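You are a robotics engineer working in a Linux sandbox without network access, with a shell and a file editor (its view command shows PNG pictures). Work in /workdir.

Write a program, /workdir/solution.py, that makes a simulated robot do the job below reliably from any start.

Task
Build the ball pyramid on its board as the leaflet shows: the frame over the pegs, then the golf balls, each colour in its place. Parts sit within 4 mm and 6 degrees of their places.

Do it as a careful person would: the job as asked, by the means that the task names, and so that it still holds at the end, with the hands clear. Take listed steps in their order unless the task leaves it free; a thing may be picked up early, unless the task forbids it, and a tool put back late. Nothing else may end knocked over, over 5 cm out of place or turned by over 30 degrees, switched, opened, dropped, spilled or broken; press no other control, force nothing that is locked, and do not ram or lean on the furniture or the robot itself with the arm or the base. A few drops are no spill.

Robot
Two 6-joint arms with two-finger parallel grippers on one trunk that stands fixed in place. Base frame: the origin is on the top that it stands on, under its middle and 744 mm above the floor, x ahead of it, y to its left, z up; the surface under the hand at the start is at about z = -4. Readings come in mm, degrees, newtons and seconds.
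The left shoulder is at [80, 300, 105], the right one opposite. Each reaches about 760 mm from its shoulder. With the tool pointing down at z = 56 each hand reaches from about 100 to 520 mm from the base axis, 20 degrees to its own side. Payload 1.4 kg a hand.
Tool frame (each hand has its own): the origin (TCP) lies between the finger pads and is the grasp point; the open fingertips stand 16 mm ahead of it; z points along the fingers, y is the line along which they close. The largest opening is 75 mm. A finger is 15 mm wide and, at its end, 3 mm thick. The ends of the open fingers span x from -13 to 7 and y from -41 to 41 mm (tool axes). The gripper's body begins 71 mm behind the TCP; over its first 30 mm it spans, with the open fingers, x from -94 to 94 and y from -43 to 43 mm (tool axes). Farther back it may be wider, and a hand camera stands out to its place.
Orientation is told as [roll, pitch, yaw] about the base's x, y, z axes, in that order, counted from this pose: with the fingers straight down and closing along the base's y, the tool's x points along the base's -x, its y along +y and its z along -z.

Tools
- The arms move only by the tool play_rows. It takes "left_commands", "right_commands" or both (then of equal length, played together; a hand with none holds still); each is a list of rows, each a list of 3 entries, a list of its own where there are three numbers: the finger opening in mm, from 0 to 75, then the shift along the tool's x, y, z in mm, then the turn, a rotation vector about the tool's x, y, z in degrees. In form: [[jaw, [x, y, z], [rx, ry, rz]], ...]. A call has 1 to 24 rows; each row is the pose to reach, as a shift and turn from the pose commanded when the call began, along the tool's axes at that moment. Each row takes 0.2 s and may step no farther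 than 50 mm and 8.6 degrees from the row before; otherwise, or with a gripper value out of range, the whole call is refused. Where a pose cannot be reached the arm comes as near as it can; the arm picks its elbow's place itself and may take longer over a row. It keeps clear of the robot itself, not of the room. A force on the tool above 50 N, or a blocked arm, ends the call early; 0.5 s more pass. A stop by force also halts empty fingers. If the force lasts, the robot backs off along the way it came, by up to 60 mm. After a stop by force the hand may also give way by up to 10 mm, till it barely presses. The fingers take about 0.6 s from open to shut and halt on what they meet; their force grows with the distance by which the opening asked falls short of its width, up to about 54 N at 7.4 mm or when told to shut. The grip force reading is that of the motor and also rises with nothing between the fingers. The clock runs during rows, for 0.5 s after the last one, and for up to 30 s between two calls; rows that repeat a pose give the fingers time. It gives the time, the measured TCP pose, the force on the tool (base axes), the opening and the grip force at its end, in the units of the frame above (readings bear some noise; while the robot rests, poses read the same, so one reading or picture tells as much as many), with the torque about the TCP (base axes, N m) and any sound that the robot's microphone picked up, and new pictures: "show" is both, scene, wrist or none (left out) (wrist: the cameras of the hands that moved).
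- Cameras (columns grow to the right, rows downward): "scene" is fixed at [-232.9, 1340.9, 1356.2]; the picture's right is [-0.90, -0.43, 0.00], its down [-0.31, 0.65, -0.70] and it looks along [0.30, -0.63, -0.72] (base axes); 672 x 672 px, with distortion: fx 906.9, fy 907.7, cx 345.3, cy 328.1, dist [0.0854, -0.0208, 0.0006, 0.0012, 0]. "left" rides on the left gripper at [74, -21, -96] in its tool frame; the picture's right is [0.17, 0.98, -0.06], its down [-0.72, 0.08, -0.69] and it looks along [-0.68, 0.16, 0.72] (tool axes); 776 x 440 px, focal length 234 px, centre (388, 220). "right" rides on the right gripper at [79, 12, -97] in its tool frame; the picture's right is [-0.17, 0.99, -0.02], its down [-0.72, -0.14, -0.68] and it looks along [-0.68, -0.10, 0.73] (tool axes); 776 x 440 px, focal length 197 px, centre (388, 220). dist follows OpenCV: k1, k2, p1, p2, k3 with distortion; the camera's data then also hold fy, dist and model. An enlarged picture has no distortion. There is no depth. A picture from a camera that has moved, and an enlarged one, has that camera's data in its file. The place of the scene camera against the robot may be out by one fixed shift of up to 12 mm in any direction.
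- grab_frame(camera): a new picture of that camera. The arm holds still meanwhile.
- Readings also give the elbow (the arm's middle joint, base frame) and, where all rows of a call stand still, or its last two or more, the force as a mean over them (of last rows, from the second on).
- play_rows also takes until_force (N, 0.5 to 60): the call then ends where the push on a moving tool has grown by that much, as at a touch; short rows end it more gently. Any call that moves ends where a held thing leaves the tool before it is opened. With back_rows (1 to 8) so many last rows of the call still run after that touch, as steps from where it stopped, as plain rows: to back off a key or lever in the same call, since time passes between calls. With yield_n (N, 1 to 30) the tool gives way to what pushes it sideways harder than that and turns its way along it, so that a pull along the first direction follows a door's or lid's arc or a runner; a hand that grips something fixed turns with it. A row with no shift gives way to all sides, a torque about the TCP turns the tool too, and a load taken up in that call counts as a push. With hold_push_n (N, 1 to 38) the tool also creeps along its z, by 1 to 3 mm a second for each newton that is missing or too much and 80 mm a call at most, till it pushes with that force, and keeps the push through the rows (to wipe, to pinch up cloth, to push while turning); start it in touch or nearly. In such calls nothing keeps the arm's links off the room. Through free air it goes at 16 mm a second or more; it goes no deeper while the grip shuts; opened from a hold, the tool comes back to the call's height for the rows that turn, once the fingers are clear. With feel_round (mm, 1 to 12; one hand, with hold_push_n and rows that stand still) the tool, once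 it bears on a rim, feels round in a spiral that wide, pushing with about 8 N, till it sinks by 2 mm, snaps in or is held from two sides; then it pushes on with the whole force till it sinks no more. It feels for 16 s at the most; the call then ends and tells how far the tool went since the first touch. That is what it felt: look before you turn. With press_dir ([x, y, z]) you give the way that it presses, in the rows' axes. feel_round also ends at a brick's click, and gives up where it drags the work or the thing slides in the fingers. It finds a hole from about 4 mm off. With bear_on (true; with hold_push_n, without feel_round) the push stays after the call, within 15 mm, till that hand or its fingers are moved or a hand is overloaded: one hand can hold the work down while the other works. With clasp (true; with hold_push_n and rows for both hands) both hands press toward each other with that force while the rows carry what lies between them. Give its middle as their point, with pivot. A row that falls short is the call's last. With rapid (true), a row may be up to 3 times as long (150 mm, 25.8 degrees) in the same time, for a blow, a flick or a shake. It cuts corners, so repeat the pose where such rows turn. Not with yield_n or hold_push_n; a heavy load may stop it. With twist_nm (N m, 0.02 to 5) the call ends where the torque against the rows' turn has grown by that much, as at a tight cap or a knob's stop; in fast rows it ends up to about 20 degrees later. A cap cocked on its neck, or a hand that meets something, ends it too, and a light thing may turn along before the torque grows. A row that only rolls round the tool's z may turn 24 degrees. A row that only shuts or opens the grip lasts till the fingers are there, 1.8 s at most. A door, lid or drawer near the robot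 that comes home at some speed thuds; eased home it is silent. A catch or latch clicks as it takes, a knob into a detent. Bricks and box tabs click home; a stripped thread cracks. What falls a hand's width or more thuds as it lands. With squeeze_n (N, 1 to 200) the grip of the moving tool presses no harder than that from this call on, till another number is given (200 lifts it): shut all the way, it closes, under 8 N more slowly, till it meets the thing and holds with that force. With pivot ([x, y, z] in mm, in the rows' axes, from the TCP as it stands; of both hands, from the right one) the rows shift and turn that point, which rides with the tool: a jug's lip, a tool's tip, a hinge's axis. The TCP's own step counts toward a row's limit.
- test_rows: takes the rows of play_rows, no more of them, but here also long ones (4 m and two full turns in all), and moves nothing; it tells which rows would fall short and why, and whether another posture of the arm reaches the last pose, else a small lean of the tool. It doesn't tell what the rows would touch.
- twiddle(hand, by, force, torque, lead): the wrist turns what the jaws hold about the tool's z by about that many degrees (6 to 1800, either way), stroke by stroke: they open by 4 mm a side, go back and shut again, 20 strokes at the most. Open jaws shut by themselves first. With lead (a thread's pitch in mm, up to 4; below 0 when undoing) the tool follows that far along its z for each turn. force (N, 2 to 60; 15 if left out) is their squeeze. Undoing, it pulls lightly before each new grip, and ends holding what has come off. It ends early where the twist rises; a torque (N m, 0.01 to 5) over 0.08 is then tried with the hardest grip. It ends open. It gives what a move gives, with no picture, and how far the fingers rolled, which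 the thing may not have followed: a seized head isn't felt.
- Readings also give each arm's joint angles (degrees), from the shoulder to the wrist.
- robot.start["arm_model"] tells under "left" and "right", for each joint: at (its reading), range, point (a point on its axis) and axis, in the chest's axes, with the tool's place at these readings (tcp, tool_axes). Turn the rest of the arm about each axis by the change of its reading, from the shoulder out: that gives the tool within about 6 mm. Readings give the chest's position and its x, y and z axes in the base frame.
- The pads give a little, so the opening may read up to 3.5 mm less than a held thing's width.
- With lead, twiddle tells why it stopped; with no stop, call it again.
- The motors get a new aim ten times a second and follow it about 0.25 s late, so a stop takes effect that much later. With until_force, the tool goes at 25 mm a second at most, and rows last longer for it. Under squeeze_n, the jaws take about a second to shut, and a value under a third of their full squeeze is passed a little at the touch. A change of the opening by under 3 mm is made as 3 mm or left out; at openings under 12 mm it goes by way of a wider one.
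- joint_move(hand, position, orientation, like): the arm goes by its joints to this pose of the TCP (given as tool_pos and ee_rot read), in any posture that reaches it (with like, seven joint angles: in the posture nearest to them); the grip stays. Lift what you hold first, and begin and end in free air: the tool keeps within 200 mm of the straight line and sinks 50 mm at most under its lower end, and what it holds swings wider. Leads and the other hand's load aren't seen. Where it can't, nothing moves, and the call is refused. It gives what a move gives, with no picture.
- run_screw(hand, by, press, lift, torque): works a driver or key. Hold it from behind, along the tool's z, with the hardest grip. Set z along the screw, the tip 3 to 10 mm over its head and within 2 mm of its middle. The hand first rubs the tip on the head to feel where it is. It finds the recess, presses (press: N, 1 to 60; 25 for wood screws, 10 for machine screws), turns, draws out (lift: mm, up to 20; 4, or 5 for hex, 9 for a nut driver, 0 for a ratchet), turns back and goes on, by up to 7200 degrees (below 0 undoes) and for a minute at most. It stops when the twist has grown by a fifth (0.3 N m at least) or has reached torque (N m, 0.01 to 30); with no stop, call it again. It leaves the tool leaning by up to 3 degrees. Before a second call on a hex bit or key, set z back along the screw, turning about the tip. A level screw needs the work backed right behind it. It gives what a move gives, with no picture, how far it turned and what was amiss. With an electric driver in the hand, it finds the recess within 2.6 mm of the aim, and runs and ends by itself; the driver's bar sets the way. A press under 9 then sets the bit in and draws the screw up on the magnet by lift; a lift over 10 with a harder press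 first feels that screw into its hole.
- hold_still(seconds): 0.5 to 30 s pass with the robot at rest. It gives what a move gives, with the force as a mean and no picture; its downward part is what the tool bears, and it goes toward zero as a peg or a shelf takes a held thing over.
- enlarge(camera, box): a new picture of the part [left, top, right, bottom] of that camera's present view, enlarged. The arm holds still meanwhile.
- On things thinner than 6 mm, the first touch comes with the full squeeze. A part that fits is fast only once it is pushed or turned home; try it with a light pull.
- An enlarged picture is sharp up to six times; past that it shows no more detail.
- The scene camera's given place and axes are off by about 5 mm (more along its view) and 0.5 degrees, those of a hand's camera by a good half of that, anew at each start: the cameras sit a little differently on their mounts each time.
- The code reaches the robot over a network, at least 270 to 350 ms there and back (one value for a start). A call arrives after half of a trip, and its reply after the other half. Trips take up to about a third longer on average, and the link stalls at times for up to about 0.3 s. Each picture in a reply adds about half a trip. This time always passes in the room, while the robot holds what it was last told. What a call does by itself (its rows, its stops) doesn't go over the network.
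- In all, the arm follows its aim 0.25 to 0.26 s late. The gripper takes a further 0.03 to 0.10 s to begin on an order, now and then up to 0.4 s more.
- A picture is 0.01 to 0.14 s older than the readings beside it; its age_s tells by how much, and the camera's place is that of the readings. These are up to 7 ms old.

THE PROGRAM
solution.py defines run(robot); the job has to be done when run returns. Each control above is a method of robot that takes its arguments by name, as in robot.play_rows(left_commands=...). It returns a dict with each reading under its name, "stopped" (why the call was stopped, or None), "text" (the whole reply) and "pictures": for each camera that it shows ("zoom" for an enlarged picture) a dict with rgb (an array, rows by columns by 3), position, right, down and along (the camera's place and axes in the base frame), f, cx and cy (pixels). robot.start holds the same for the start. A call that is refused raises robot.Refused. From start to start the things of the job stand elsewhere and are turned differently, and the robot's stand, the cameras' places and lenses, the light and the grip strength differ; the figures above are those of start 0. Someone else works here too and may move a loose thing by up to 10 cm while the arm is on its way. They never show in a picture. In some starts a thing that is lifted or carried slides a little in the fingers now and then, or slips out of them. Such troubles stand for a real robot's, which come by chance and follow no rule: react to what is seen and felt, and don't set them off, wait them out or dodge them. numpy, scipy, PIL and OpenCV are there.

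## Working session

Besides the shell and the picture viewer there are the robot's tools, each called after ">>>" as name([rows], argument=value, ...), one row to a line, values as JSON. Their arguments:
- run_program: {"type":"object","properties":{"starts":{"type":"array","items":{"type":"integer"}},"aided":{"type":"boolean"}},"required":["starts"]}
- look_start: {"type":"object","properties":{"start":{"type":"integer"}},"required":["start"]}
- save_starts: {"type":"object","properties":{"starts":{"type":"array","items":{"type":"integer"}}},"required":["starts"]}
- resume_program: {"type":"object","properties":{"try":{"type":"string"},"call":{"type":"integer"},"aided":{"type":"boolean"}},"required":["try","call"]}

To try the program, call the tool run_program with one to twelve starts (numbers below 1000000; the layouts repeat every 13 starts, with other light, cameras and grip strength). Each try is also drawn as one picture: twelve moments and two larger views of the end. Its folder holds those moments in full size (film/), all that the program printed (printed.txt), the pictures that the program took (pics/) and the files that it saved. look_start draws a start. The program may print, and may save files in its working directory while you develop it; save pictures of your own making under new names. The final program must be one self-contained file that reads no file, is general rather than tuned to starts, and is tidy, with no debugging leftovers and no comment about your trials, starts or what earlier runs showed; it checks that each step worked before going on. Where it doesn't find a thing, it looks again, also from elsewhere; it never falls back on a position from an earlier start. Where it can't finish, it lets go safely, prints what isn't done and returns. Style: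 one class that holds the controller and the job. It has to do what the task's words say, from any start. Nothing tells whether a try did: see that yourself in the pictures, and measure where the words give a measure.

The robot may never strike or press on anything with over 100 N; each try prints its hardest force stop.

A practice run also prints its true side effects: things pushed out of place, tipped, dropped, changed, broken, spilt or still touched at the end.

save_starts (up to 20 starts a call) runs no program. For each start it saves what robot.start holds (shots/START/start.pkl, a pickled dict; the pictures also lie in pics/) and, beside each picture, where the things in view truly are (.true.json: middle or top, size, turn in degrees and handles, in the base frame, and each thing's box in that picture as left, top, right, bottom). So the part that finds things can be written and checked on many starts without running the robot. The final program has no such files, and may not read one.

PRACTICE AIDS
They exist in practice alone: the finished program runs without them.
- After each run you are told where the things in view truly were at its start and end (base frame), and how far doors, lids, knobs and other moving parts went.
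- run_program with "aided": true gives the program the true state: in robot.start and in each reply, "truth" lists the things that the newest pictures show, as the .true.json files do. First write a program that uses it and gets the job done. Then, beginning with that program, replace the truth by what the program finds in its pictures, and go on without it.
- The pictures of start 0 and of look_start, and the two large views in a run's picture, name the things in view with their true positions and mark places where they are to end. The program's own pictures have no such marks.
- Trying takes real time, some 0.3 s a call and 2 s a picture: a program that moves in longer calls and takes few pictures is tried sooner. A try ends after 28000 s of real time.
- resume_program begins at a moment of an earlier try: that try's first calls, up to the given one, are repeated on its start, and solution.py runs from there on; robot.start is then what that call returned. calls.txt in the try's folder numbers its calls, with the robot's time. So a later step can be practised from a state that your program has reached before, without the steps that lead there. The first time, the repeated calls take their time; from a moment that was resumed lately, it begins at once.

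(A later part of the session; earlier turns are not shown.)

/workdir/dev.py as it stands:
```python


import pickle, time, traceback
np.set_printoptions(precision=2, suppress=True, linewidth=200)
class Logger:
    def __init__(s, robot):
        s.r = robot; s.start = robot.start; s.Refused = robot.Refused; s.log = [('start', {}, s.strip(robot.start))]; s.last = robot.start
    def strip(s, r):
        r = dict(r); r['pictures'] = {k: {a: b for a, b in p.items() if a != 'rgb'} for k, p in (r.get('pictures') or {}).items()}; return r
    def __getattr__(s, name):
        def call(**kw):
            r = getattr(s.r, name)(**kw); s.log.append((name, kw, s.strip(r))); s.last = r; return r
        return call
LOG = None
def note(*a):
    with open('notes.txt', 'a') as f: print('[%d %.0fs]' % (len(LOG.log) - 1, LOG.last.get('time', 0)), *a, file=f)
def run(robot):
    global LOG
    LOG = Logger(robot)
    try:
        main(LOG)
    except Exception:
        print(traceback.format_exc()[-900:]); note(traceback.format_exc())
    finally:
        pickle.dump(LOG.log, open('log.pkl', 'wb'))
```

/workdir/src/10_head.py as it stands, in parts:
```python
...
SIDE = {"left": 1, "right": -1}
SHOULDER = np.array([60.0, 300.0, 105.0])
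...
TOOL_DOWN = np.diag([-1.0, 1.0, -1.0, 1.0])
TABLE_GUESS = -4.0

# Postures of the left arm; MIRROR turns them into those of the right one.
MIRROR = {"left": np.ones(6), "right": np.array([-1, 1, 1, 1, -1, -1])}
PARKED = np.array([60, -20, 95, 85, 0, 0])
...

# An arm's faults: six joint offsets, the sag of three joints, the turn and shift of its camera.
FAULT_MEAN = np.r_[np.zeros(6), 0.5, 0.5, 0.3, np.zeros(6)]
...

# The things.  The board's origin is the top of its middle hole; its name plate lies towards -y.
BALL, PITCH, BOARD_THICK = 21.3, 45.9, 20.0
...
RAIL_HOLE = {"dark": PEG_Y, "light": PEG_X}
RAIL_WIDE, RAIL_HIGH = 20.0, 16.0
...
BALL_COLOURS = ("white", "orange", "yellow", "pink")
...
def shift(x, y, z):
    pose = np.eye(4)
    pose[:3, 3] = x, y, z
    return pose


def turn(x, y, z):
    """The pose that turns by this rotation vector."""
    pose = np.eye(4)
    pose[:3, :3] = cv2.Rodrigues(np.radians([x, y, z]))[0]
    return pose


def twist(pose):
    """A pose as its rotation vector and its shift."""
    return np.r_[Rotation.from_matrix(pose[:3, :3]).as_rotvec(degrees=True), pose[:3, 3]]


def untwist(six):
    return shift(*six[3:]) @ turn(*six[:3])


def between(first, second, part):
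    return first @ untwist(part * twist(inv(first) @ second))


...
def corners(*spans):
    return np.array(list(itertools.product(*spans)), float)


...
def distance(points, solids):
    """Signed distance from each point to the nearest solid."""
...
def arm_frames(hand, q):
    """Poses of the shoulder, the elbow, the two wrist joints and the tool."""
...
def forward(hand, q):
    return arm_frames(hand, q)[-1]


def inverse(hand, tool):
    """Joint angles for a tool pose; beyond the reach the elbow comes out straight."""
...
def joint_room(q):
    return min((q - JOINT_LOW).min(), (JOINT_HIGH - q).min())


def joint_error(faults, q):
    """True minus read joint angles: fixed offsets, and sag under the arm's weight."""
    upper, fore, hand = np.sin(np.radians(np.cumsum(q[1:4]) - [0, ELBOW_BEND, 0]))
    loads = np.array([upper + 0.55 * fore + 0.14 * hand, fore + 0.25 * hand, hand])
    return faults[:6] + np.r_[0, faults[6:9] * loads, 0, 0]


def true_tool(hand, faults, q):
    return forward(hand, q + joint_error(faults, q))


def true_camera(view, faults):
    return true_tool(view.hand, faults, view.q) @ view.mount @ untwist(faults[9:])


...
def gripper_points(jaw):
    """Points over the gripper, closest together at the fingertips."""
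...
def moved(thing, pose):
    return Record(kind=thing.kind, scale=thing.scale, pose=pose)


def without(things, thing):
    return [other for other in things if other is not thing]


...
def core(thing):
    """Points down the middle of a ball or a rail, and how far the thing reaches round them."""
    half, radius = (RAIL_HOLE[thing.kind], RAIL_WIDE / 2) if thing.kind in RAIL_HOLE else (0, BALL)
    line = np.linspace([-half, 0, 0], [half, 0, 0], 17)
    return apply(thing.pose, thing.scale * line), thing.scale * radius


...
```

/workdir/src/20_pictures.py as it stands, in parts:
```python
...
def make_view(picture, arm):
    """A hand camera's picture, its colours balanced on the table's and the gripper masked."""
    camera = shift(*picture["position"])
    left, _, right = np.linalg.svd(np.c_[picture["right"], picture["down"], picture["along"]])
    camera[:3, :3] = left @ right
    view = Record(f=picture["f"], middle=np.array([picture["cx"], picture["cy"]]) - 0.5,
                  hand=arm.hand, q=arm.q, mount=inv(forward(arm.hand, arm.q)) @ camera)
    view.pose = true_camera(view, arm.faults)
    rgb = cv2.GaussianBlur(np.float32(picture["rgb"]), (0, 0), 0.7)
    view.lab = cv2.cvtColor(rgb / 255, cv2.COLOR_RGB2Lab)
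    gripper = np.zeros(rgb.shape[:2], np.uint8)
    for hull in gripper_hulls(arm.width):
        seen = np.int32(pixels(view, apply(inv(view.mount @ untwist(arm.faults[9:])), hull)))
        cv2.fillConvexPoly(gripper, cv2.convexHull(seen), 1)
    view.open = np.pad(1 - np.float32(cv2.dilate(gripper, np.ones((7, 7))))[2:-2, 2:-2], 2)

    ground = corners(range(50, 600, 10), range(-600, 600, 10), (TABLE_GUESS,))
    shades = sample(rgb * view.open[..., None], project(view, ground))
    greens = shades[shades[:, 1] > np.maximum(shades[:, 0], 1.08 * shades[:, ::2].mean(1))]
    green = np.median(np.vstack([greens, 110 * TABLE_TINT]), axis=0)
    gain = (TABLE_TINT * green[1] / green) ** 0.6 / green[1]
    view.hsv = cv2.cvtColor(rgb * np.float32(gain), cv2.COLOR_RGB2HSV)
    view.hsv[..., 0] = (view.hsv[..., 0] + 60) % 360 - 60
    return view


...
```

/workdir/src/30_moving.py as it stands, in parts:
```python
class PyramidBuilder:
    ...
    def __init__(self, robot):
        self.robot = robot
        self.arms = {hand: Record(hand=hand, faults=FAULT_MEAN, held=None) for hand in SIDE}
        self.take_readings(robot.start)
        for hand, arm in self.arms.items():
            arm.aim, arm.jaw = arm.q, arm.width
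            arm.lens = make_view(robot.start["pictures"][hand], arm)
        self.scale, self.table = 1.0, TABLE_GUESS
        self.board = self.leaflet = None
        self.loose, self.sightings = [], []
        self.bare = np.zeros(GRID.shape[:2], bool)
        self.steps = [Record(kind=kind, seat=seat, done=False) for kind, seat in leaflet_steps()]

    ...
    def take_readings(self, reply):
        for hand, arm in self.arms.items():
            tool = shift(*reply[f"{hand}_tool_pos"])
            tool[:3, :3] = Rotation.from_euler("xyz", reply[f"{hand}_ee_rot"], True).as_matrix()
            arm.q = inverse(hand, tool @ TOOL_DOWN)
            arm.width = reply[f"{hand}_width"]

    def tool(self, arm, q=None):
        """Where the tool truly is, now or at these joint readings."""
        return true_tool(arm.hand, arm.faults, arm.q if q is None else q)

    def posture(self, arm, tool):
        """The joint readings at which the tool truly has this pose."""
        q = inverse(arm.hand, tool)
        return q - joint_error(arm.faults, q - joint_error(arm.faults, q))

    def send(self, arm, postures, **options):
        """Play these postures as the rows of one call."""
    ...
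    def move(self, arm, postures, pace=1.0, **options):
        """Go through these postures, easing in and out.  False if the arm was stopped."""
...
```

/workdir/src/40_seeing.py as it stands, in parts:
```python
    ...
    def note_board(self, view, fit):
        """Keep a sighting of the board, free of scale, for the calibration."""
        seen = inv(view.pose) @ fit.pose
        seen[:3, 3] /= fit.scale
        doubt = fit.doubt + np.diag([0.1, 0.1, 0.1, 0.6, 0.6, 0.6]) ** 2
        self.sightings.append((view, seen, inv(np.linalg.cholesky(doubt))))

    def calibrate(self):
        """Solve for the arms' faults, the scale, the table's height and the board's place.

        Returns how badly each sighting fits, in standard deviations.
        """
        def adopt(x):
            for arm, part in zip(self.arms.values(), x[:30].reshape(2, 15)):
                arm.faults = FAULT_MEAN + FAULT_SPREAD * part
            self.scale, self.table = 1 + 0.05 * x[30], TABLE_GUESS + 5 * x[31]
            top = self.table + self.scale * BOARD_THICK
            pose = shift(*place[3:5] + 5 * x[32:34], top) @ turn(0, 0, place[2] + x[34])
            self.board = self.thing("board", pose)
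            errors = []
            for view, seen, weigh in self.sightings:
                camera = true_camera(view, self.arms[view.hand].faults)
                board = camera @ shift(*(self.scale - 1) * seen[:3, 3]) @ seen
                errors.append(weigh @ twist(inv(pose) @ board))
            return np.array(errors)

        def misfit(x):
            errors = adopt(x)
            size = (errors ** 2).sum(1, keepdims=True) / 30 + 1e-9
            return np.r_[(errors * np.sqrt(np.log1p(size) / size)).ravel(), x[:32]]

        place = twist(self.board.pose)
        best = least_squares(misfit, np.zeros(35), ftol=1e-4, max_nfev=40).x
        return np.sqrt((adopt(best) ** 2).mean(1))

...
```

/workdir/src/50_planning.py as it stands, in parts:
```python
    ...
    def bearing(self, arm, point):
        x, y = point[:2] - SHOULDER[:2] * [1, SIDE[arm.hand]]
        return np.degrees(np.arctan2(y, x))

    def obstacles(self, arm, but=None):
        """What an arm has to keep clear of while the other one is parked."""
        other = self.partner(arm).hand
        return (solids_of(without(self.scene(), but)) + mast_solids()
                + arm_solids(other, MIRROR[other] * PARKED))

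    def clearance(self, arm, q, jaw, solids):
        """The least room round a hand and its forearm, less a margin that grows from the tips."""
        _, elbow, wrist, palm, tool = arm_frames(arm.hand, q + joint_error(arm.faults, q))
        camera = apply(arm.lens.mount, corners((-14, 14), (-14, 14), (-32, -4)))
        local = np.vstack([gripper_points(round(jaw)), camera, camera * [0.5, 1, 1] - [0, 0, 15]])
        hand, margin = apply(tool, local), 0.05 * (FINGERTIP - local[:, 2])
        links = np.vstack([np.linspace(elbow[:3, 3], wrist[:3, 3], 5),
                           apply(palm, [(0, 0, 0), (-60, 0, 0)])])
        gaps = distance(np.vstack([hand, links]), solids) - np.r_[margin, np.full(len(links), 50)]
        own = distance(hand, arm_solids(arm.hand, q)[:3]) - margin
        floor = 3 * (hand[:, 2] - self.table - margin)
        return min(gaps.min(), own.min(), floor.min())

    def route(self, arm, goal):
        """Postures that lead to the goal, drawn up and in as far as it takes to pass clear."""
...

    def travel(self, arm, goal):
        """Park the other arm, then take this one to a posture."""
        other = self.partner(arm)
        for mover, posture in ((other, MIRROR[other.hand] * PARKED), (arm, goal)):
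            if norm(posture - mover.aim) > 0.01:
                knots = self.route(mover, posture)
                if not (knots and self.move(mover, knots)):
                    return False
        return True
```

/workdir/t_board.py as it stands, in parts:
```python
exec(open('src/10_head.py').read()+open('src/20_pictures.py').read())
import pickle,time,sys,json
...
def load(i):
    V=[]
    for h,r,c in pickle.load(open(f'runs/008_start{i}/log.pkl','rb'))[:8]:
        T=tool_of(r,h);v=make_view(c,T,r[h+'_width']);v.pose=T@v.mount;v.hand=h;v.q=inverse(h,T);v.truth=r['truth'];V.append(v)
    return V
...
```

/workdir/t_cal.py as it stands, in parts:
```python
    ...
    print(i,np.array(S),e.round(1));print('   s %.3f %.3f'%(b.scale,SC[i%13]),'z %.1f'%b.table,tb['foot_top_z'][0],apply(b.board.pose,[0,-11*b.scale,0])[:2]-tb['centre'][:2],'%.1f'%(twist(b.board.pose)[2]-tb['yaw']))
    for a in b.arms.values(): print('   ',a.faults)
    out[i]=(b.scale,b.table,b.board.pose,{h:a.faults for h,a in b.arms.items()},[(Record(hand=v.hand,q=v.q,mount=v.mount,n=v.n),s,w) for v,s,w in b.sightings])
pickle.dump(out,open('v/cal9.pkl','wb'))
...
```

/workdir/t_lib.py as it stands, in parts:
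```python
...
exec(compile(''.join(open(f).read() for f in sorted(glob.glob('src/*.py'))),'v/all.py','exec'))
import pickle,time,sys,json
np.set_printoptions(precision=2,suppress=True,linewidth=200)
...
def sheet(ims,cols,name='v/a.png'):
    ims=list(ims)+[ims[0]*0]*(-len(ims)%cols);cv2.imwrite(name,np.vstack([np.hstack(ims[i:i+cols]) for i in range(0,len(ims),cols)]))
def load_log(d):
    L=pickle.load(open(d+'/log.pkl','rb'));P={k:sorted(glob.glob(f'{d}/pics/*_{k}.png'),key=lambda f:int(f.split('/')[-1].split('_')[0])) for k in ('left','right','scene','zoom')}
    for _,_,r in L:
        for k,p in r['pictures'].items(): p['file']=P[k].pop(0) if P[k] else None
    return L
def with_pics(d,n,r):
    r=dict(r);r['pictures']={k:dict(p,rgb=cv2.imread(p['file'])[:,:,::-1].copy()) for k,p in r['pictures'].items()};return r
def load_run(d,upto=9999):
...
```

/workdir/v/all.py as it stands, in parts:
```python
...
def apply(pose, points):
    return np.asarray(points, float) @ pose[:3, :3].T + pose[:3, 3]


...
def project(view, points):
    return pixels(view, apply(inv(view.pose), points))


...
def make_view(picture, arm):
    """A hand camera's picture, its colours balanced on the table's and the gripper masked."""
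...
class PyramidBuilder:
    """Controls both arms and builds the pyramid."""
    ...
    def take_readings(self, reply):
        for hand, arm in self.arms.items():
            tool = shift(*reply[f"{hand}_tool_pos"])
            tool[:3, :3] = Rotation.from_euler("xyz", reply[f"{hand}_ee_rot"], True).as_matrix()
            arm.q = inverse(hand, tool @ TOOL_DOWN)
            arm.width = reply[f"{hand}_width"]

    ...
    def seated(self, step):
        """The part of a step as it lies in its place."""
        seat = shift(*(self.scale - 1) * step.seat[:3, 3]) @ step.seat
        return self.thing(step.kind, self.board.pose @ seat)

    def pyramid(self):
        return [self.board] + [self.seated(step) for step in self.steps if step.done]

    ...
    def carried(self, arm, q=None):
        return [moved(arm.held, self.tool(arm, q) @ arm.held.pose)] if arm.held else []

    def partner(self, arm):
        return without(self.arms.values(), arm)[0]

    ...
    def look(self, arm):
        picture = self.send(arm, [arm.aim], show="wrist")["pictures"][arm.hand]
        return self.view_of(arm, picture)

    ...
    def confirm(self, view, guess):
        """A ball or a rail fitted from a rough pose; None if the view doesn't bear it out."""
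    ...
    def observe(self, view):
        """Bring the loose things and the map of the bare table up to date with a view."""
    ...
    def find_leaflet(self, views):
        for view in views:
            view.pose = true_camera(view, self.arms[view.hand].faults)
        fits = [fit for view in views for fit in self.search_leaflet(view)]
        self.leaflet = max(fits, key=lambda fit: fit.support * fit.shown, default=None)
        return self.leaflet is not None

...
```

```bash
cd /workdir && (python3 t_cal2.py base,brot,bl,v base,brot,bl,f > v/o1.txt &  python3 t_cal2.py base,brot,bl,gain base,brot,bl,sag2 base,brot,bl,link > v/o2.txt; wait); cat v/o1.txt v/o2.txt
```

```text
base,brot,bl,v [14. 19. 26. 30. 32. 23. 16. 15. 13. 19. 27. 14. 18. 46. 21. 19.] sum 352 [0.15 0.17 0.08 0.33 0.26 0.47]
   [-0.   0.2  0.2  0.5 -0.6  0.3] [-0.2 -0.1  0.2] [-1.2 -1.8  0.4] [ 4.1  2.  -4.1] [ 0.3 -0.6] [-0.2 -0.  -0.   0.  -0.1 -0. ] [ 1.4 -0.1 -0.5]
   [ 0.6  0.3  0.9 -1.1 -3.1  4.6] [0.3 0.1 0.5] [-0.3  4.   3. ] [-1.   6.1 -0.1] [-0. -1.] [-0.2 -0.1 -0.   0.  -0.1  0. ] [ 0.1 -2.9 -1.4]
   [ 0.3  0.8 -0.4  0.4 -0.3  4. ] [0.2 0.2 0.3] [ 1.   0.6 -8. ] [-0.7  1.5 -1.7] [ 0.5 -1. ] [-0.1  0.1  0.  -0.  -0.   0. ] [-1.2 -0.6 -0.3]
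   [-0.2  0.5 -0.4 -0.5  1.5  3.1] [0.2 0.  0.2] [-5.6  3.8 -4.4] [-2.6 -1.2 -3.3] [-0.1 -0.6] [-0.2 -0.   0.  -0.  -0.1  0. ] [ 0.8 -0.6 -3.1]
   [-0.1  0.4  0.5  4.5 -1.1 -1.2] [0.1 0.1 0.6] [-0.7  3.3 -0.5] [21.6  2.7 -5.9] [ 0.6 -1. ] [-0.1 -0.  -0.1 -0.  -0.1  0. ] [ 0.5  0.2 -0.9]
   [-0.4  0.7 -0.4 -2.5  0.7 -1.8] [ 0.3 -0.   0.1] [-0.4  1.8 -0.6] [-12.2   0.3   0.2] [-0.5 -1.1] [-0.2 -0.   0.  -0.  -0.2 -0. ] [-0.2  1.6  0.4]
   [ 0.6  0.6 -0.5 -0.9 -1.4 -0.9] [0.4 0.1 0.4] [ 0.7  0.6 -5.7] [-7.8  0.1 -0.7] [ 0.3 -0.7] [-0.2 -0.   0.  -0.  -0.2 -0. ] [-2.2  0.4 -0.9]
   [ 0.8 -0.1  0.4 -1.3 -2.   0.4] [0.1 0.  0.3] [ 0.4  2.1 -0.5] [-3.8  0.9 -2.6] [-0.1 -0.3] [-0.1  0.  -0.   0.  -0.1  0. ] [-2.6 -3.5 -1.9]
   [ 0.   0.3  0.2 -1.6  1.3  4.6] [ 0.2 -0.   0.2] [0.5 2.1 3.6] [-5.7 -1.3 -4. ] [-0.3 -0.8] [-0.1 -0.2  0.   0.  -0.1  0. ] [-6.1  2.5 -6.9]
   [ 0.8 -0.3 -0.2  2.8 -1.8  0.1] [0.2 0.1 0.3] [ 3.1  5.  -3.5] [14.2 -0.2 -2.4] [-0.9 -0.6] [-0.1 -0.  -0.   0.  -0.1 -0. ] [ 2.6 -0.5  4.5]
   [-0.1  0.4  0.2  4.8 -0.6  1.5] [ 0.2 -0.1  0.4] [-1.   2.3 -3.2] [20.8  0.4 -7.3] [ 0.3 -0.7] [-0.1  0.   0.   0.  -0.1  0. ] [ 0.3 -2.9 -2.5]
   [-0.   0.6 -0.5  3.8 -1.6  1.2] [0.2 0.  0.2] [ 0.5  2.  -4.1] [10.8  2.6 -1.9] [-0.7 -0.6] [-0.2 -0.   0.  -0.1 -0.  -0. ] [-3.2 -3.   2.6]
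   [ 0.3  0.4  0.7  1.9 -2.6  1.8] [ 0.4  0.2 -0. ] [-1.9 -0.2 -2.9] [14.4  6.  -1.8] [ 0.4 -1.2] [-0.1 -0.   0.  -0.   0.   0. ] [ 3.  -1.1  0. ]
   [-0.  -0.3  0.4  1.3 -1.8 -2.2] [0.5 0.1 0.2] [ 0.4  2.7 -5.7] [ 7.1  2.7 -6. ] [ 0.1 -0.3] [-0.1 -0.1  0.   0.   0.1 -0. ] [-0.9  8.2 -6.9]
   [ 0.5  0.3 -0.2 -2.4 -1.  -3.6] [0.4 0.3 0.3] [-0.1  0.5  4. ] [-9.9 -2.5 -2. ] [ 0.3 -1. ] [-0.1  0.   0.   0.  -0.1 -0. ] [-0.4 -0.  -1.7]
   [ 0.1  0.2  0.5  1.8 -0.7 -0.6] [0.1 0.2 0.3] [-1.7  3.8 -3.1] [ 9.6  0.3 -3. ] [-0.  -0.9] [-0.1 -0.  -0.1 -0.1 -0.1  0. ] [-0.8 -0.9 -0.2]
base,brot,bl,f [14. 19. 21. 29. 32. 22. 14. 15. 12. 18. 27. 13. 16. 46. 21. 19.] sum 337 [0.15 0.17 0.08 0.32 0.25 0.45]
base,brot,bl,gain [12. 15. 18. 27. 25. 18. 14. 10. 12. 17. 24. 11. 16. 35. 18. 19.] sum 290 [0.13 0.16 0.05 0.29 0.22 0.42]
base,brot,bl,sag2 [13. 17. 21. 27. 22. 19. 13.  9. 12. 17. 23. 11. 16. 38. 18. 18.] sum 295 [0.14 0.16 0.06 0.29 0.24 0.44]
base,brot,bl,link [10. 19. 24. 27. 29. 19. 15. 13. 13. 18. 25. 13. 17. 41. 20. 18.] sum 320 [0.15 0.16 0.07 0.32 0.21 0.4 ]
```

```bash
cd /workdir && python3 - <<'E'
s=open('src/10_head.py').read()
a=s.index("# An arm's faults");b=s.index("# The things.")
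s=s[:a]+'''# An arm's faults: six joint offsets, the sag of three joints, the turn and shift of its camera,
# and the turn and shift of its foot.  Together they leave the TCP about true in mid reach.
FAULT_MEAN = np.r_[np.zeros(6), 0.3, 0.1, 0.3, np.zeros(6), 0, -0.6, 0, np.zeros(3)]
FAULT_SPREAD = np.repeat([0.5, 2.5, 0.2, 0.3, 3.0, 0.4, 15.0], 3)
MID_REACH = np.array([0, 25, 75, 80, 0, 0])
BACKLASH = np.array([0.15, 0, 0, 0, 0.08, 0])

'''+s[b:]
s=s.replace('''    return forward(hand, q + joint_error(faults, q))
''','''    return foot_error(hand, faults) @ forward(hand, q + joint_error(faults, q))
''')
s=s.replace('''def true_tool(''','''def foot_error(hand, faults):
    shoulder = SHOULDER * [1, SIDE[hand], 1]
    return shift(*shoulder) @ untwist(faults[15:]) @ shift(*-shoulder)


def true_tool(''')
s=s.replace("untwist(faults[9:])","untwist(faults[9:15])")
open('src/10_head.py','w').write(s)
s=open('src/20_pictures.py').read()
s=s.replace("arm.faults[9:]","arm.faults[9:15]")
open('src/20_pictures.py','w').write(s)
s=open('src/30_moving.py').read()
s=s.replace("            arm.q = inverse(hand, tool @ TOOL_DOWN)\n","            motors = inverse(hand, tool @ TOOL_DOWN)\n            arm.q = np.clip(arm.q, motors - BACKLASH, motors + BACKLASH)\n")
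s=s.replace("Record(hand=hand, faults=FAULT_MEAN, held=None) for hand in SIDE}","Record(hand=hand, q=MID_REACH, faults=FAULT_MEAN, held=None)\n                     for hand in SIDE}")
s=s.replace("q = inverse(arm.hand, tool)","q = inverse(arm.hand, inv(foot_error(arm.hand, arm.faults)) @ tool)")
open('src/30_moving.py','w').write(s)
s=open('src/40_seeing.py').read()
s=s.replace("x[:30].reshape(2, 15)","x[5:].reshape(2, -1)").replace("x[30]","x[3]").replace("x[31]","x[4]").replace("x[32:34]","x[:2]").replace("x[34]","x[2]")
s=s.replace('''            return np.r_[(errors * np.sqrt(np.log1p(size) / size)).ravel(), x[:32]]
''','''            astray = [(self.tool(arm, MID_REACH) - forward(hand, MID_REACH))[:3, 3] / 3
                      for hand, arm in self.arms.items()]
            return np.r_[np.ravel(errors * np.sqrt(np.log1p(size) / size)), np.ravel(astray), x[3:]]
''').replace("np.zeros(35)","np.zeros(5 + 2 * len(FAULT_MEAN))").replace("[0.1, 0.1, 0.1, 0.6, 0.6, 0.6]","[0.13, 0.13, 0.1, 0.45, 0.45, 0.55]")
open('src/40_seeing.py','w').write(s)
s=open('src/50_planning.py').read()
s=s.replace("_, elbow, wrist, palm, tool = arm_frames(arm.hand, q + joint_error(arm.faults, q))","frames = arm_frames(arm.hand, q + joint_error(arm.faults, q))\n        _, elbow, wrist, palm, tool = foot_error(arm.hand, arm.faults) @ frames")
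open('src/50_planning.py','w').write(s)
s=open('t_cal.py').read()
s=s.replace("    for a in b.arms.values(): print('   ',a.faults)\n","")
open('t_cal.py','w').write(s)
E
python3 t_cal.py
```

```text
13 [0.96 0.9  0.99 0.99 0.85 0.97 1.   0.99 1.   0.92 0.9  1.  ] [0.8 0.8 0.9 0.7 2.4 0.9 1.4 1.3 1.  1.1 1.1 0.9 0.8 0.7 0.5 1. ]
   s 1.001 0.999 z -2.4 -4.0 [-0.71 -0.06] 0.0
14 [0.86 0.84 0.98 0.96 0.99 1.   1.   0.84 1.   1.   1.   0.99] [0.7 0.7 1.  1.6 0.8 1.4 0.7 0.7 0.5 0.8 0.7 0.8 0.7 0.8 0.6 1. ]
   s 0.979 0.980 z -2.5 -4.0 [0.65 0.93] -0.2
16 [0.99 1.   0.99 0.98 0.92 0.98 1.   0.99 1.   0.99 1.   1.  ] [0.4 0.9 0.8 1.  1.6 0.8 0.9 1.1 1.4 1.8 1.  0.9 0.8 1.1 0.9 0.9]
   s 0.960 0.961 z -5.0 -7.0 [-0.4  -2.94] 0.4
17 [0.99 0.99 1.   1.   1.   0.99 0.   0.99 1.   0.83 1.   1.  ] [0.4 1.  0.6 1.  0.7 0.6 0.8 0.9 1.4 0.6 0.9 1.2 0.8 1.1 0.7 0.5]
   s 1.078 1.077 z -2.2 -4.0 [-0.12  1.71] -0.7
18 [0.86 0.93 0.98 0.95 0.99 0.85 0.99 0.   1.   0.99 0.99 0.99] [0.6 0.8 0.8 1.7 0.8 1.8 2.  0.4 1.4 0.8 0.6 0.7 0.2 0.7]
   s 1.029 1.029 z -1.8 -4.0 [-0.12  0.69] -0.4
7 [0.   1.   1.   1.   1.   0.96 0.99 1.   0.84 1.   0.99 0.99] [0.5 1.  0.8 0.8 2.4 0.5 1.2 0.9 1.  0.8 0.8 0.5 0.9 0.7]
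   s 1.048 1.045 z -3.3 -5.0 [0.19 0.73] 0.4
8 [1.   0.88 0.99 0.83 1.   0.99 0.   0.93 1.   1.   1.   0.99] [0.4 0.6 0.8 0.8 1.1 2.3 0.6 1.1 0.7 0.6 0.8 0.3 0.7 1.7 0.9]
   s 1.009 1.007 z -6.4 -10.0 [-1.31  1.75] -0.0
9 [0.99 0.96 1.   0.97 0.98 0.9  0.   0.99 1.   0.89 0.87 0.94] [0.6 1.1 0.5 1.4 0.7 0.9 1.  0.5 0.7 0.3 0.6 0.9 1.2 1.2 1.1 0.5]
   s 0.991 0.989 z -2.7 -4.0 [0.1  1.52] -0.3
[ 0.09  0.06  0.26  0.81 -0.99  0.68  0.35  0.14  0.22 -0.1   0.04  0.03 -0.41  2.34 -2.79  0.07 -0.8   0.06  4.75  2.48 -2.05]
[0.19 0.17 0.24 2.33 1.27 2.34 0.13 0.07 0.12 0.16 0.19 0.15 1.74 1.83 3.27 0.23 0.24 0.12 9.47 2.65 1.75]
```

```bash
cd /workdir && cat > t_fing.py <<'E'
from t_lib import *
C=pickle.load(open('v/cal9.pkl','rb'));ims=[]
for i,h in ((13,'left'),(14,'right'),(9,'left')):
    d=f'runs/009_start{i}';L=load_log(d)
    b=PyramidBuilder(Record(start=with_pics(d,0,L[0][2])));a=b.arms[h];a.faults=C[i][3][h]
    for n in [n for n,l in enumerate(L) if h in l[2]['pictures']][0:3:2]:
        r=with_pics(d,n,L[n][2]);b.take_readings(r);v=make_view(r['pictures'][h],a);T=b.tool(a)
        c=project(v,apply(T,[0,0,5])).astype(int);x0,y0=c[0]-95,c[1]-35;Z=4
        im=cv2.resize(np.uint8(255*(r['pictures'][h]['rgb'][y0:y0+110,x0:x0+190,::-1]/255.)**.7),None,fx=Z,fy=Z,interpolation=cv2.INTER_CUBIC)
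        for s in(-1,1):
            y=s*a.width/2;P=np.array([[-25,y,-7],[-5,y,16],[7,y,16],[7,y,-35],[7,y+s*18,-35],[7,y+s*6.5,-7],[7,y+s*3,16],[-5,y+s*3,16]])
            cv2.polylines(im,[np.int32((project(v,apply(T,P))-[x0,y0]+.5)*Z)],False,(0,255,255),1)
        ims.append(im);print(a.width,a.faults[12:15])
sheet(ims,2)
E
python3 t_fing.py
```

```text
75.0 [-1.16 -1.35  0.09]
13.9 [-1.16 -1.35  0.09]
75.0 [-5.6   3.79 -4.28]
13.9 [-5.6   3.79 -4.28]
75.0 [-0.28  0.06  3.76]
14.5 [-0.28  0.06  3.76]
```

View /workdir/v/a.png

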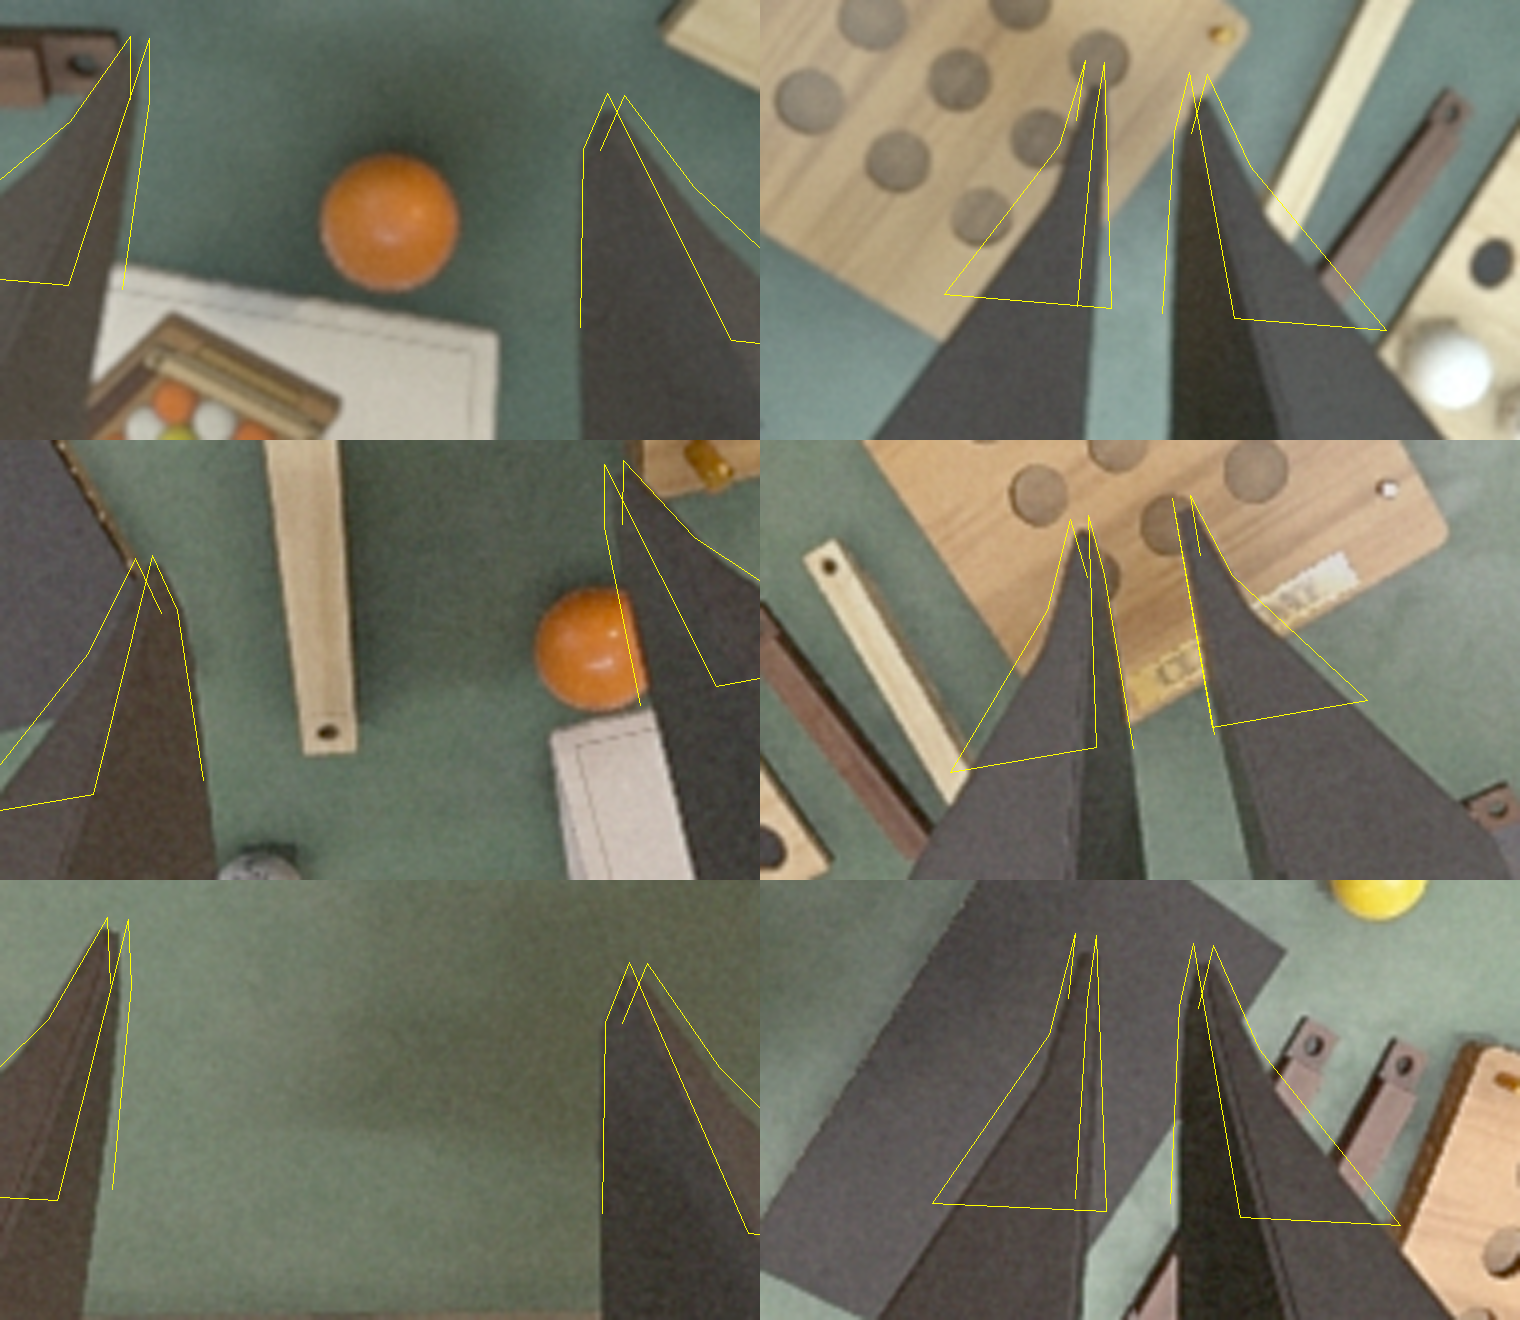

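```bash
cd /workdir && cat >> src/50_planning.py <<'E'
    def turnings(self, arm, thing):
        """The poses that look like a thing's own, with how awkward each is for the arm."""
        if thing.kind in RAIL_HOLE:
            return [(0, thing.pose), (0, thing.pose @ turn(0, 0, 180))]
        facing = shift(*thing.pose[:3, 3]) @ turn(0, 0, self.bearing(arm, thing.pose[:3, 3]))
        angles = corners((-35, -20, -8, 4, 15, 25, 35, 45, 53, 60), (-22, 0, 22),
                         np.arange(-112.5, 113, 7.5))
        return [(abs(lean - 15) / 15 + abs(aside) / 20 + abs(roll) / 90,
                 facing @ turn(0, -lean, 0) @ turn(aside, 0, 0) @ turn(0, 0, roll))
                for lean, aside, roll in angles]

    def grips(self, kind):
        """The poses in the tool's frame in which a thing may be held, with their drawbacks."""
        if kind in BALL_COLOURS:
            return [(0, shift(-2, 0, 7) @ TOOL_DOWN)]
        grips = []
        for lean, along in corners((-25, -12, 0, 12, 25, 38), (-25, 0, 15, 28, 42)):
            tips = gripper_points(0) @ turn(0, -lean, 0)[2, :3]
            tool = shift(-along * self.scale, 0, tips.max() + 2.5 - self.scale * RAIL_HIGH / 2)
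            grips.append((abs(lean + 3) / 12 + abs(along - 28) / 12,
                          inv(tool @ turn(0, -lean, 0) @ TOOL_DOWN)))
        return sorted(grips, key=lambda grip: grip[0])

    def approach(self, arm, tool):
        """The postures from a tool pose straight up, then back along the fingers."""
        return [self.posture(arm, shift(0, 0, up) @ tool @ shift(0, 0, -back))
                for up, back in ((0, 0), (12, 0), (RISE, 0), (RISE + 5, 20), (RISE + 10, 40))]

    def reach(self, arm, thing, grip, solids, placing):
        """The best way for an arm to take or leave a thing in its pose with this grip, or None."""
        width = 2 * core(thing)[1]
        drops = (1.5, 3.5, 6) if placing and thing.kind in BALL_COLOURS else (0,)
        jaws = ((0, width + 6),) if placing else ((0, width + 16), (3, width + 8))
        options = [(awkward + narrow + drop / 2, shift(0, 0, drop) @ pose @ inv(grip), jaw)
                   for awkward, pose in self.turnings(arm, thing)
                   for drop in drops for narrow, jaw in jaws]
        nearby = [part for part in solids if distance(thing.pose[:3, 3], [part]) < 90]
        best = Record(cost=np.inf)
        for cost, tool, jaw in sorted(options, key=lambda option: option[0]):
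            if cost >= best.cost:
                break
            if joint_room(self.posture(arm, tool)) < 1:
                continue
            room = distance(apply(tool, gripper_points(round(jaw))), nearby).min()
            if room < 0 or cost + ROOM - room >= best.cost:
                continue
            postures = self.approach(arm, tool)
            slack = min(map(joint_room, postures))
            points, radius = core(moved(thing, self.tool(arm, postures[3]) @ grip))
            room = min(ROOM, slack, distance(points, nearby).min() - radius)
            for q in postures:
                if room > 0 and cost + ROOM - room < best.cost:
                    room = min(room, self.clearance(arm, q, jaw, solids))
            if room > 0 and cost + ROOM - room < best.cost:
                best = Record(cost=cost + ROOM - room, tool=tool, jaw=jaw, hover=postures[-1])
        return best if best.cost < np.inf else None

    def plan(self, thing, goal):
        """The best arm and grip to carry a thing to a goal in one go, or None."""
        best = Record(cost=np.inf)
        for arm in self.arms.values():
            solids = self.obstacles(arm, thing)
            far = [norm(end.pose[:2, 3] - SHOULDER[:2] * [1, SIDE[arm.hand]]) for end in (thing, goal)]
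            for cost, grip in self.grips(thing.kind):
                if cost < best.cost and max(far) < 730:
                    taking = self.reach(arm, thing, grip, solids, placing=False)
                    leaving = taking and self.reach(arm, goal, grip, solids, placing=True)
                    if leaving and cost + taking.cost + leaving.cost < best.cost:
                        best = Record(cost=cost + taking.cost + leaving.cost, arm=arm, grip=grip,
                                      thing=thing, goal=goal)
        return best if best.cost < np.inf else None

E
cat >> src/30_moving.py <<'E'
    def glide(self, arm, tool, within):
        """Go slowly and straight to a tool pose, making up for the joints' friction.

        Returns how far off the tool ends.
        """
        for _ in range(3):
            start, lag = self.tool(arm), np.clip(arm.aim - arm.q, -1, 1)
            line = [self.posture(arm, between(start, tool, part / 4)) + lag for part in (1, 2, 3, 4)]
            if not self.move(arm, line, pace=0.3):
                return np.inf
            off = norm(twist(inv(tool) @ self.tool(arm)))
            note('   glide', (self.tool(arm) - tool)[:3, 3], twist(self.tool(arm) @ inv(tool))[:3], 'lag', arm.aim - arm.q)  #DEV
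            if off < within:
                break
        return off

    def set_jaw(self, arm, jaw):
        arm.jaw = jaw
        self.send(arm, [arm.aim] * 3)

E
cat > src/60_job.py <<'E'
    # ------------------------------------------------------------ picking and placing

    def holds(self, arm):
        """Whether the fingers are still kept apart by the thing that they took."""
        if arm.held and not -6 < arm.width - 2 * core(arm.held)[1] < 3:
            arm.held = None
        return arm.held is not None

    def pick(self, arm, thing, grip):
        """Look at a thing from close by, grip it and lift it."""
        for looks in range(4):
            way = self.reach(arm, thing, grip, self.obstacles(arm, thing), placing=False)
            if way and looks and abs(way.hover - arm.aim).max() < 9:
                break
            if not (way and looks < 3 and self.travel(arm, way.hover, way.jaw)):
                return False
            view = self.look(arm)
            was = thing.pose  #DEV
            self.observe(view)
            note('  hover', thing.kind, 'seen', thing.view is view, thing.pose[:3, 3], 'moved', (thing.pose - was)[:3, 3], 'sup %.2f' % thing.support, thing.shown, 'truth', truth_off(thing))  #DEV
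            if thing.view is not view:
                self.loose = without(self.loose, thing)
                return False
        arm.jaw = way.jaw
        reached = (self.glide(arm, shift(0, 0, RISE) @ way.tool, 3) < 5
                   and self.glide(arm, way.tool, 1.5) < 4)
        if reached:
            self.set_jaw(arm, 0)
            arm.held = moved(thing, grip)
            note('  width', arm.width, 2 * core(thing)[1], (self.tool(arm) - way.tool)[:3, 3])  #DEV
            if self.holds(arm):
                self.loose = without(self.loose, thing)
            else:
                self.set_jaw(arm, way.jaw)
        self.move(arm, self.approach(arm, way.tool)[1:], pace=0.5)
        return self.holds(arm)

    def measure_load(self, arm, view):
        """Correct the pose of the held thing in the fingers."""
        view.load = []
        spread = (0.1, 0.1, 0.1, 4, 2, 4) if arm.held.kind in BALL_COLOURS else (0.7, 5, 0.7, 8, 2, 4)
        fits = [self.fit(view, self.carried(arm), [], spread, reach, 3) for reach in (5, 10, 20)]
        fit = max(fits, key=lambda fit: fit.support)
        note('  load', twist(inv(arm.held.pose) @ inv(self.tool(arm)) @ fit.pose), np.array([f.support for f in fits]), fit.shown)  #DEV
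        if fit.support > 0.5:
            arm.held.pose = inv(self.tool(arm)) @ fit.pose
        view.load = self.carried(arm)
        return fit.support > 0.5

    def locate_board(self, view):
        """Correct the board's pose from a view that shows a part of it."""
        fit = self.fit(view, self.pyramid(), self.loose, (0.3, 0.3, 2, 5, 5, 1.5), 7, 3)
        note('  board', twist(inv(self.board.pose) @ fit.pose), 'sup %.2f' % fit.support, fit.shown)  #DEV
        if fit.support > 0.6 and fit.shown > 60:
            self.board = fit
        return self.board is fit

    def place(self, arm, step):
        """Set the held part into its place on the board."""
        for looks in range(4):
            way = self.reach(arm, self.seated(step), arm.held.pose, self.obstacles(arm), placing=True)
            if way and looks and abs(way.hover - arm.aim).max() < 9:
                break
            if not (way and looks < 3 and self.travel(arm, way.hover)):
                return False
            view = self.look(arm)
            if not (self.holds(arm) and self.measure_load(arm, view) and self.locate_board(view)):
                return False
        note('  way', way.cost, way.hover)  #DEV
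        seat = inv(self.board.pose) @ way.tool @ arm.held.pose
        for _ in range(3):
            self.glide(arm, shift(0, 0, RISE) @ self.board.pose @ seat @ inv(arm.held.pose), 1.2)
            view = self.look(arm)
            if not (self.holds(arm) and self.measure_load(arm, view) and self.locate_board(view)):
                return False
            off = core(self.carried(arm)[0])[0] - core(moved(arm.held, self.board.pose @ seat))[0]
            note('  off', off[0], off[-1])  #DEV
            if norm(off[:, :2], axis=1).max() < 1.5:
                break
        tool = self.board.pose @ seat @ inv(arm.held.pose)
        self.glide(arm, tool, 1.5)
        view = self.look(arm)  #DEV
        self.measure_load(arm, view), self.locate_board(view)  #DEV
        off = core(self.carried(arm)[0])[0] - core(moved(arm.held, self.board.pose @ seat))[0]  #DEV
        note('  down', off[0], off[-1])  #DEV
        self.set_jaw(arm, way.jaw)
        arm.held = None
        self.move(arm, self.approach(arm, tool)[1:], pace=0.5)
        step.done = True
        view = self.look(arm)
        self.locate_board(view)
        fit = self.confirm(view, self.seated(step))  #DEV
        note('  placed', fit and (twist(inv(self.seated(step).pose) @ fit.pose), fit.support), 'truth', truth_off(self.seated(step)), truth_off(moved(self.board, self.board.pose @ shift(0, -11 * self.scale, 0.5))))  #DEV
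        return True
E
python3 - <<'E'
s=open('/workdir/src/50_planning.py').read()
a=s.index("    def travel");b=s.index("    def turnings")
s=s[:a]+'''    def transfer(self, arm, goal):
        if norm(goal - arm.aim) < 0.01:
            return True
        knots = self.route(arm, goal)
        note('  NO ROUTE', arm.aim, goal) if not knots else None  #DEV
        return bool(knots) and self.move(arm, knots)

    def park(self, arm):
        return self.transfer(arm, MIRROR[arm.hand] * PARKED)

    def travel(self, arm, goal, jaw=None):
        """Park the other arm, then take this one to a posture, and its empty fingers to jaw."""
        arm.jaw = arm.jaw if arm.held or jaw is None else jaw
        return self.park(self.partner(arm)) and self.transfer(arm, goal)

'''+s[b:]
open('/workdir/src/50_planning.py','w').write(s)
s=open('/workdir/src/10_head.py').read()
s=s.replace("TABLE_GUESS = -4.0\n","TABLE_GUESS = -4.0\nRISE, ROOM = 27.0, 8.0\n")
open('/workdir/src/10_head.py','w').write(s)
s=open('/workdir/t_lib.py').read()
s=s.replace("import pickle,time","def note(*a): pass\ndef truth_off(t): return None\nimport pickle,time")
open('/workdir/t_lib.py','w').write(s)
E
cat >> dev.py <<'E'
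def truth_off(t):
    T = [np.array(x['centre']) - t.pose[:3, 3] for x in LOG.last.get('truth') or [] if t.kind in x['name']]
    return min(T, key=norm).round(1) if T else None
E
cat >> t_lib.py <<'E'
def load9(i):
    b,V=load_run(f'runs/009_start{i}');b.scale,b.table,P,F,_=pickle.load(open('v/cal9.pkl','rb'))[i];b.board=b.thing('board',P)
    for h in F:b.arms[h].faults=F[h]
    for v in V:v.pose=true_camera(v,F[v.hand])
    return b,V
def angles(b,arm,tool):
    z=turn(0,0,-b.bearing(arm,tool[:3,3]))@tool
    return '%3.0f %3.0f %4.0f'%(np.degrees(np.arcsin(z[0,2])),np.degrees(np.arcsin(z[1,2])),b.posture(arm,tool)[5])
E
cat > t_plan.py <<'E'
from t_lib import *
for i in map(int,sys.argv[1:]):
    b,V=load9(i);b.find_leaflet(V[:8])
    for v in V: b.observe(v)
    print(i,''.join(sorted(t.kind[0] for t in b.loose)))
    for st in b.steps:
        t0=time.time();c=[t for t in b.loose if t.kind==st.kind];P=[b.plan(t,b.seated(st)) for t in c]
        p=min(filter(None,P),key=lambda p:p.cost,default=None);o=''
        if p:
            s=b.obstacles(p.arm,p.thing);w1=b.reach(p.arm,p.thing,p.grip,s,False);w2=b.reach(p.arm,p.goal,p.grip,s,True)
            o='%s %s pick %.1f %s place %.1f %s drop %.1f'%(p.arm.hand,p.thing.pose[:2,3].round(),w1.cost,angles(b,p.arm,w1.tool),w2.cost,angles(b,p.arm,w2.tool),(w2.tool@p.grip-p.goal.pose)[2,3])
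        print('  ',st.kind,[p and round(float(p.cost),1) for p in P],o or [t.pose[:2,3].round() for t in c],'%.1fs'%(time.time()-t0))
        st.done=True
        if c: b.loose=without(b.loose,p.thing if p else c[0])
E
python3 t_plan.py 13 9
```

```text
13 ddllloooopwwwwwyyyy
   dark [None, None] [array([469., 143.]), array([309., -53.])] 0.5s
   dark [None] [array([309., -53.])] 0.3s
   light [11.0, 10.7, 8.5] right [ 399. -725.] pick 0.7  16 -18  -51 place 5.5   6 -24  -82 drop 0.0 1.2s
   light [11.0, 10.7] left [293. 370.] pick 5.0   1   1  -34 place 5.5   0   0   -2 drop 0.0 0.9s
   white [5.8, 6.7, 2.2, 2.2, 2.8] left [ 266. -124.] pick 0.0  15   0    0 place 2.2  15  -0    0 drop 3.5 3.9s
   white [4.3, 5.2, 3.3, 2.2] right [ 257. -203.] pick 0.1  15  -0   -8 place 2.2  15  -0   -4 drop 3.5 3.5s
   white [7.8, 8.7, 2.2] left [369. 517.] pick 0.0  15   0   -0 place 2.2  15   0    0 drop 3.5 4.5s
   white [8.3, 9.2] right [ 244. -285.] pick 2.2  -8   0   -2 place 6.2  23 -22  -53 drop 6.0 5.1s
   white [7.4] right [ 173. -293.] pick 3.0   4  -0  -22 place 4.3  35   0   -5 drop 6.0 2.8s
   orange [8.5, 9.8, 8.5, 9.2] left [495. 324.] pick 0.0  15  -0   -0 place 8.5  15  -0  -12 drop 3.5 5.4s
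   orange [11.9, 10.1, 10.8] left [227. 663.] pick 0.0  15  -0   -1 place 10.1  15  -0  -36 drop 6.0 4.8s
   orange [10.9, 10.3] left [567. 548.] pick 0.7  25  -0   -0 place 9.6  15  -0  -19 drop 3.5 3.9s
   orange [13.0] right [ 521. -115.] pick 0.7  25   0   -4 place 12.4  35  -0  -25 drop 6.0 2.9s
   yellow [5.0, 5.1, 5.0, 5.6] left [132. -62.] pick 0.0  15  -0    0 place 5.0  15   0   13 drop 6.0 4.6s
   yellow [5.1, 6.0, 6.7] right [ 515. -207.] pick 0.0  15  -0   -3 place 5.1  35   0    2 drop 6.0 4.2s
   yellow [4.4, 5.0] left [318. 663.] pick 0.0  15   0   -1 place 4.4  15   0   13 drop 6.0 1.4s
   yellow [11.8] left [502. 640.] pick 0.7  25  -0   -1 place 11.1   4   0   46 drop 6.0 2.0s
   pink [5.2] left [428. 503.] pick 0.0  15  -0   -0 place 5.2  15   0   13 drop 6.0 1.2s
9 ddlloooopwwwwwyyyy
   dark [14.0, 9.3] right [233. -55.] pick 3.1  -4  12  -52 place 5.5 -12   1   -1 drop 0.0 1.2s
   dark [13.6] right [227.  -1.] pick 7.8   1   0  107 place 5.5   0   0  -42 drop -0.0 0.6s
   light [None, None] [array([ 249., -372.]), array([ 291., -416.])] 0.3s
   light [None] [array([ 291., -416.])] 0.1s
   white [3.7, 2.3, 2.4, 2.3, 2.6] right [ 425. -266.] pick 0.0  15   0    1 place 2.3  15  -0    0 drop 3.5 2.6s
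   white [3.7, 2.4, 2.3, 2.6] right [ 432. -398.] pick 0.0  15   0    1 place 2.3  15  -0    0 drop 3.5 2.0s
   white [5.0, 3.7, 3.9] right [  95. -534.] pick 0.1  15   0    3 place 3.6   4   0   50 drop 3.5 2.2s
   white [4.1, 3.1] right [ 549. -451.] pick 0.3  15  -0  -26 place 2.7   4   0   19 drop 3.5 1.6s
   white [4.1] right [  -0. -184.] pick 1.4   4   0   43 place 2.7   4  -0  -18 drop 3.5 2.0s
   orange [16.9, 11.9, 11.0, 9.0] right [ 339. -653.] pick 0.0  15   0    2 place 9.0  15  -0  -43 drop 1.5 7.3s
   orange [18.2, 13.1, 12.2] right [530. 143.] pick 2.0  45   0   -0 place 10.2  15  -0  -43 drop 3.5 7.1s
   orange [10.4, 10.5] left [239. 298.] pick 0.9   4   0   15 place 9.5  25   0   31 drop 3.5 5.6s
   orange [10.9] left [ 69. 145.] pick 1.0   4   0   18 place 9.9  15   0   37 drop 3.5 3.0s
   yellow [4.6, 5.0, 4.6, 5.1] right [392.  -3.] pick 0.0  15   0    0 place 4.6  15  -0  -12 drop 6.0 3.8s
   yellow [5.6, 5.2, 5.7] right [ 206. -671.] pick 0.0  15  -0    2 place 5.2  15  -0  -11 drop 6.0 3.3s
   yellow [6.2, 6.2] right [ 122. -439.] pick 0.3  15  -0  -18 place 5.8   4  -0 -102 drop 6.0 3.1s
   yellow [10.0] right [103. -18.] pick 0.4  15  -0  -33 place 9.6  15   0    6 drop 6.0 2.9s
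   pink [6.9] left [340. 261.] pick 0.0  15   0    3 place 6.9  35  -0   -4 drop 6.0 2.1s
```

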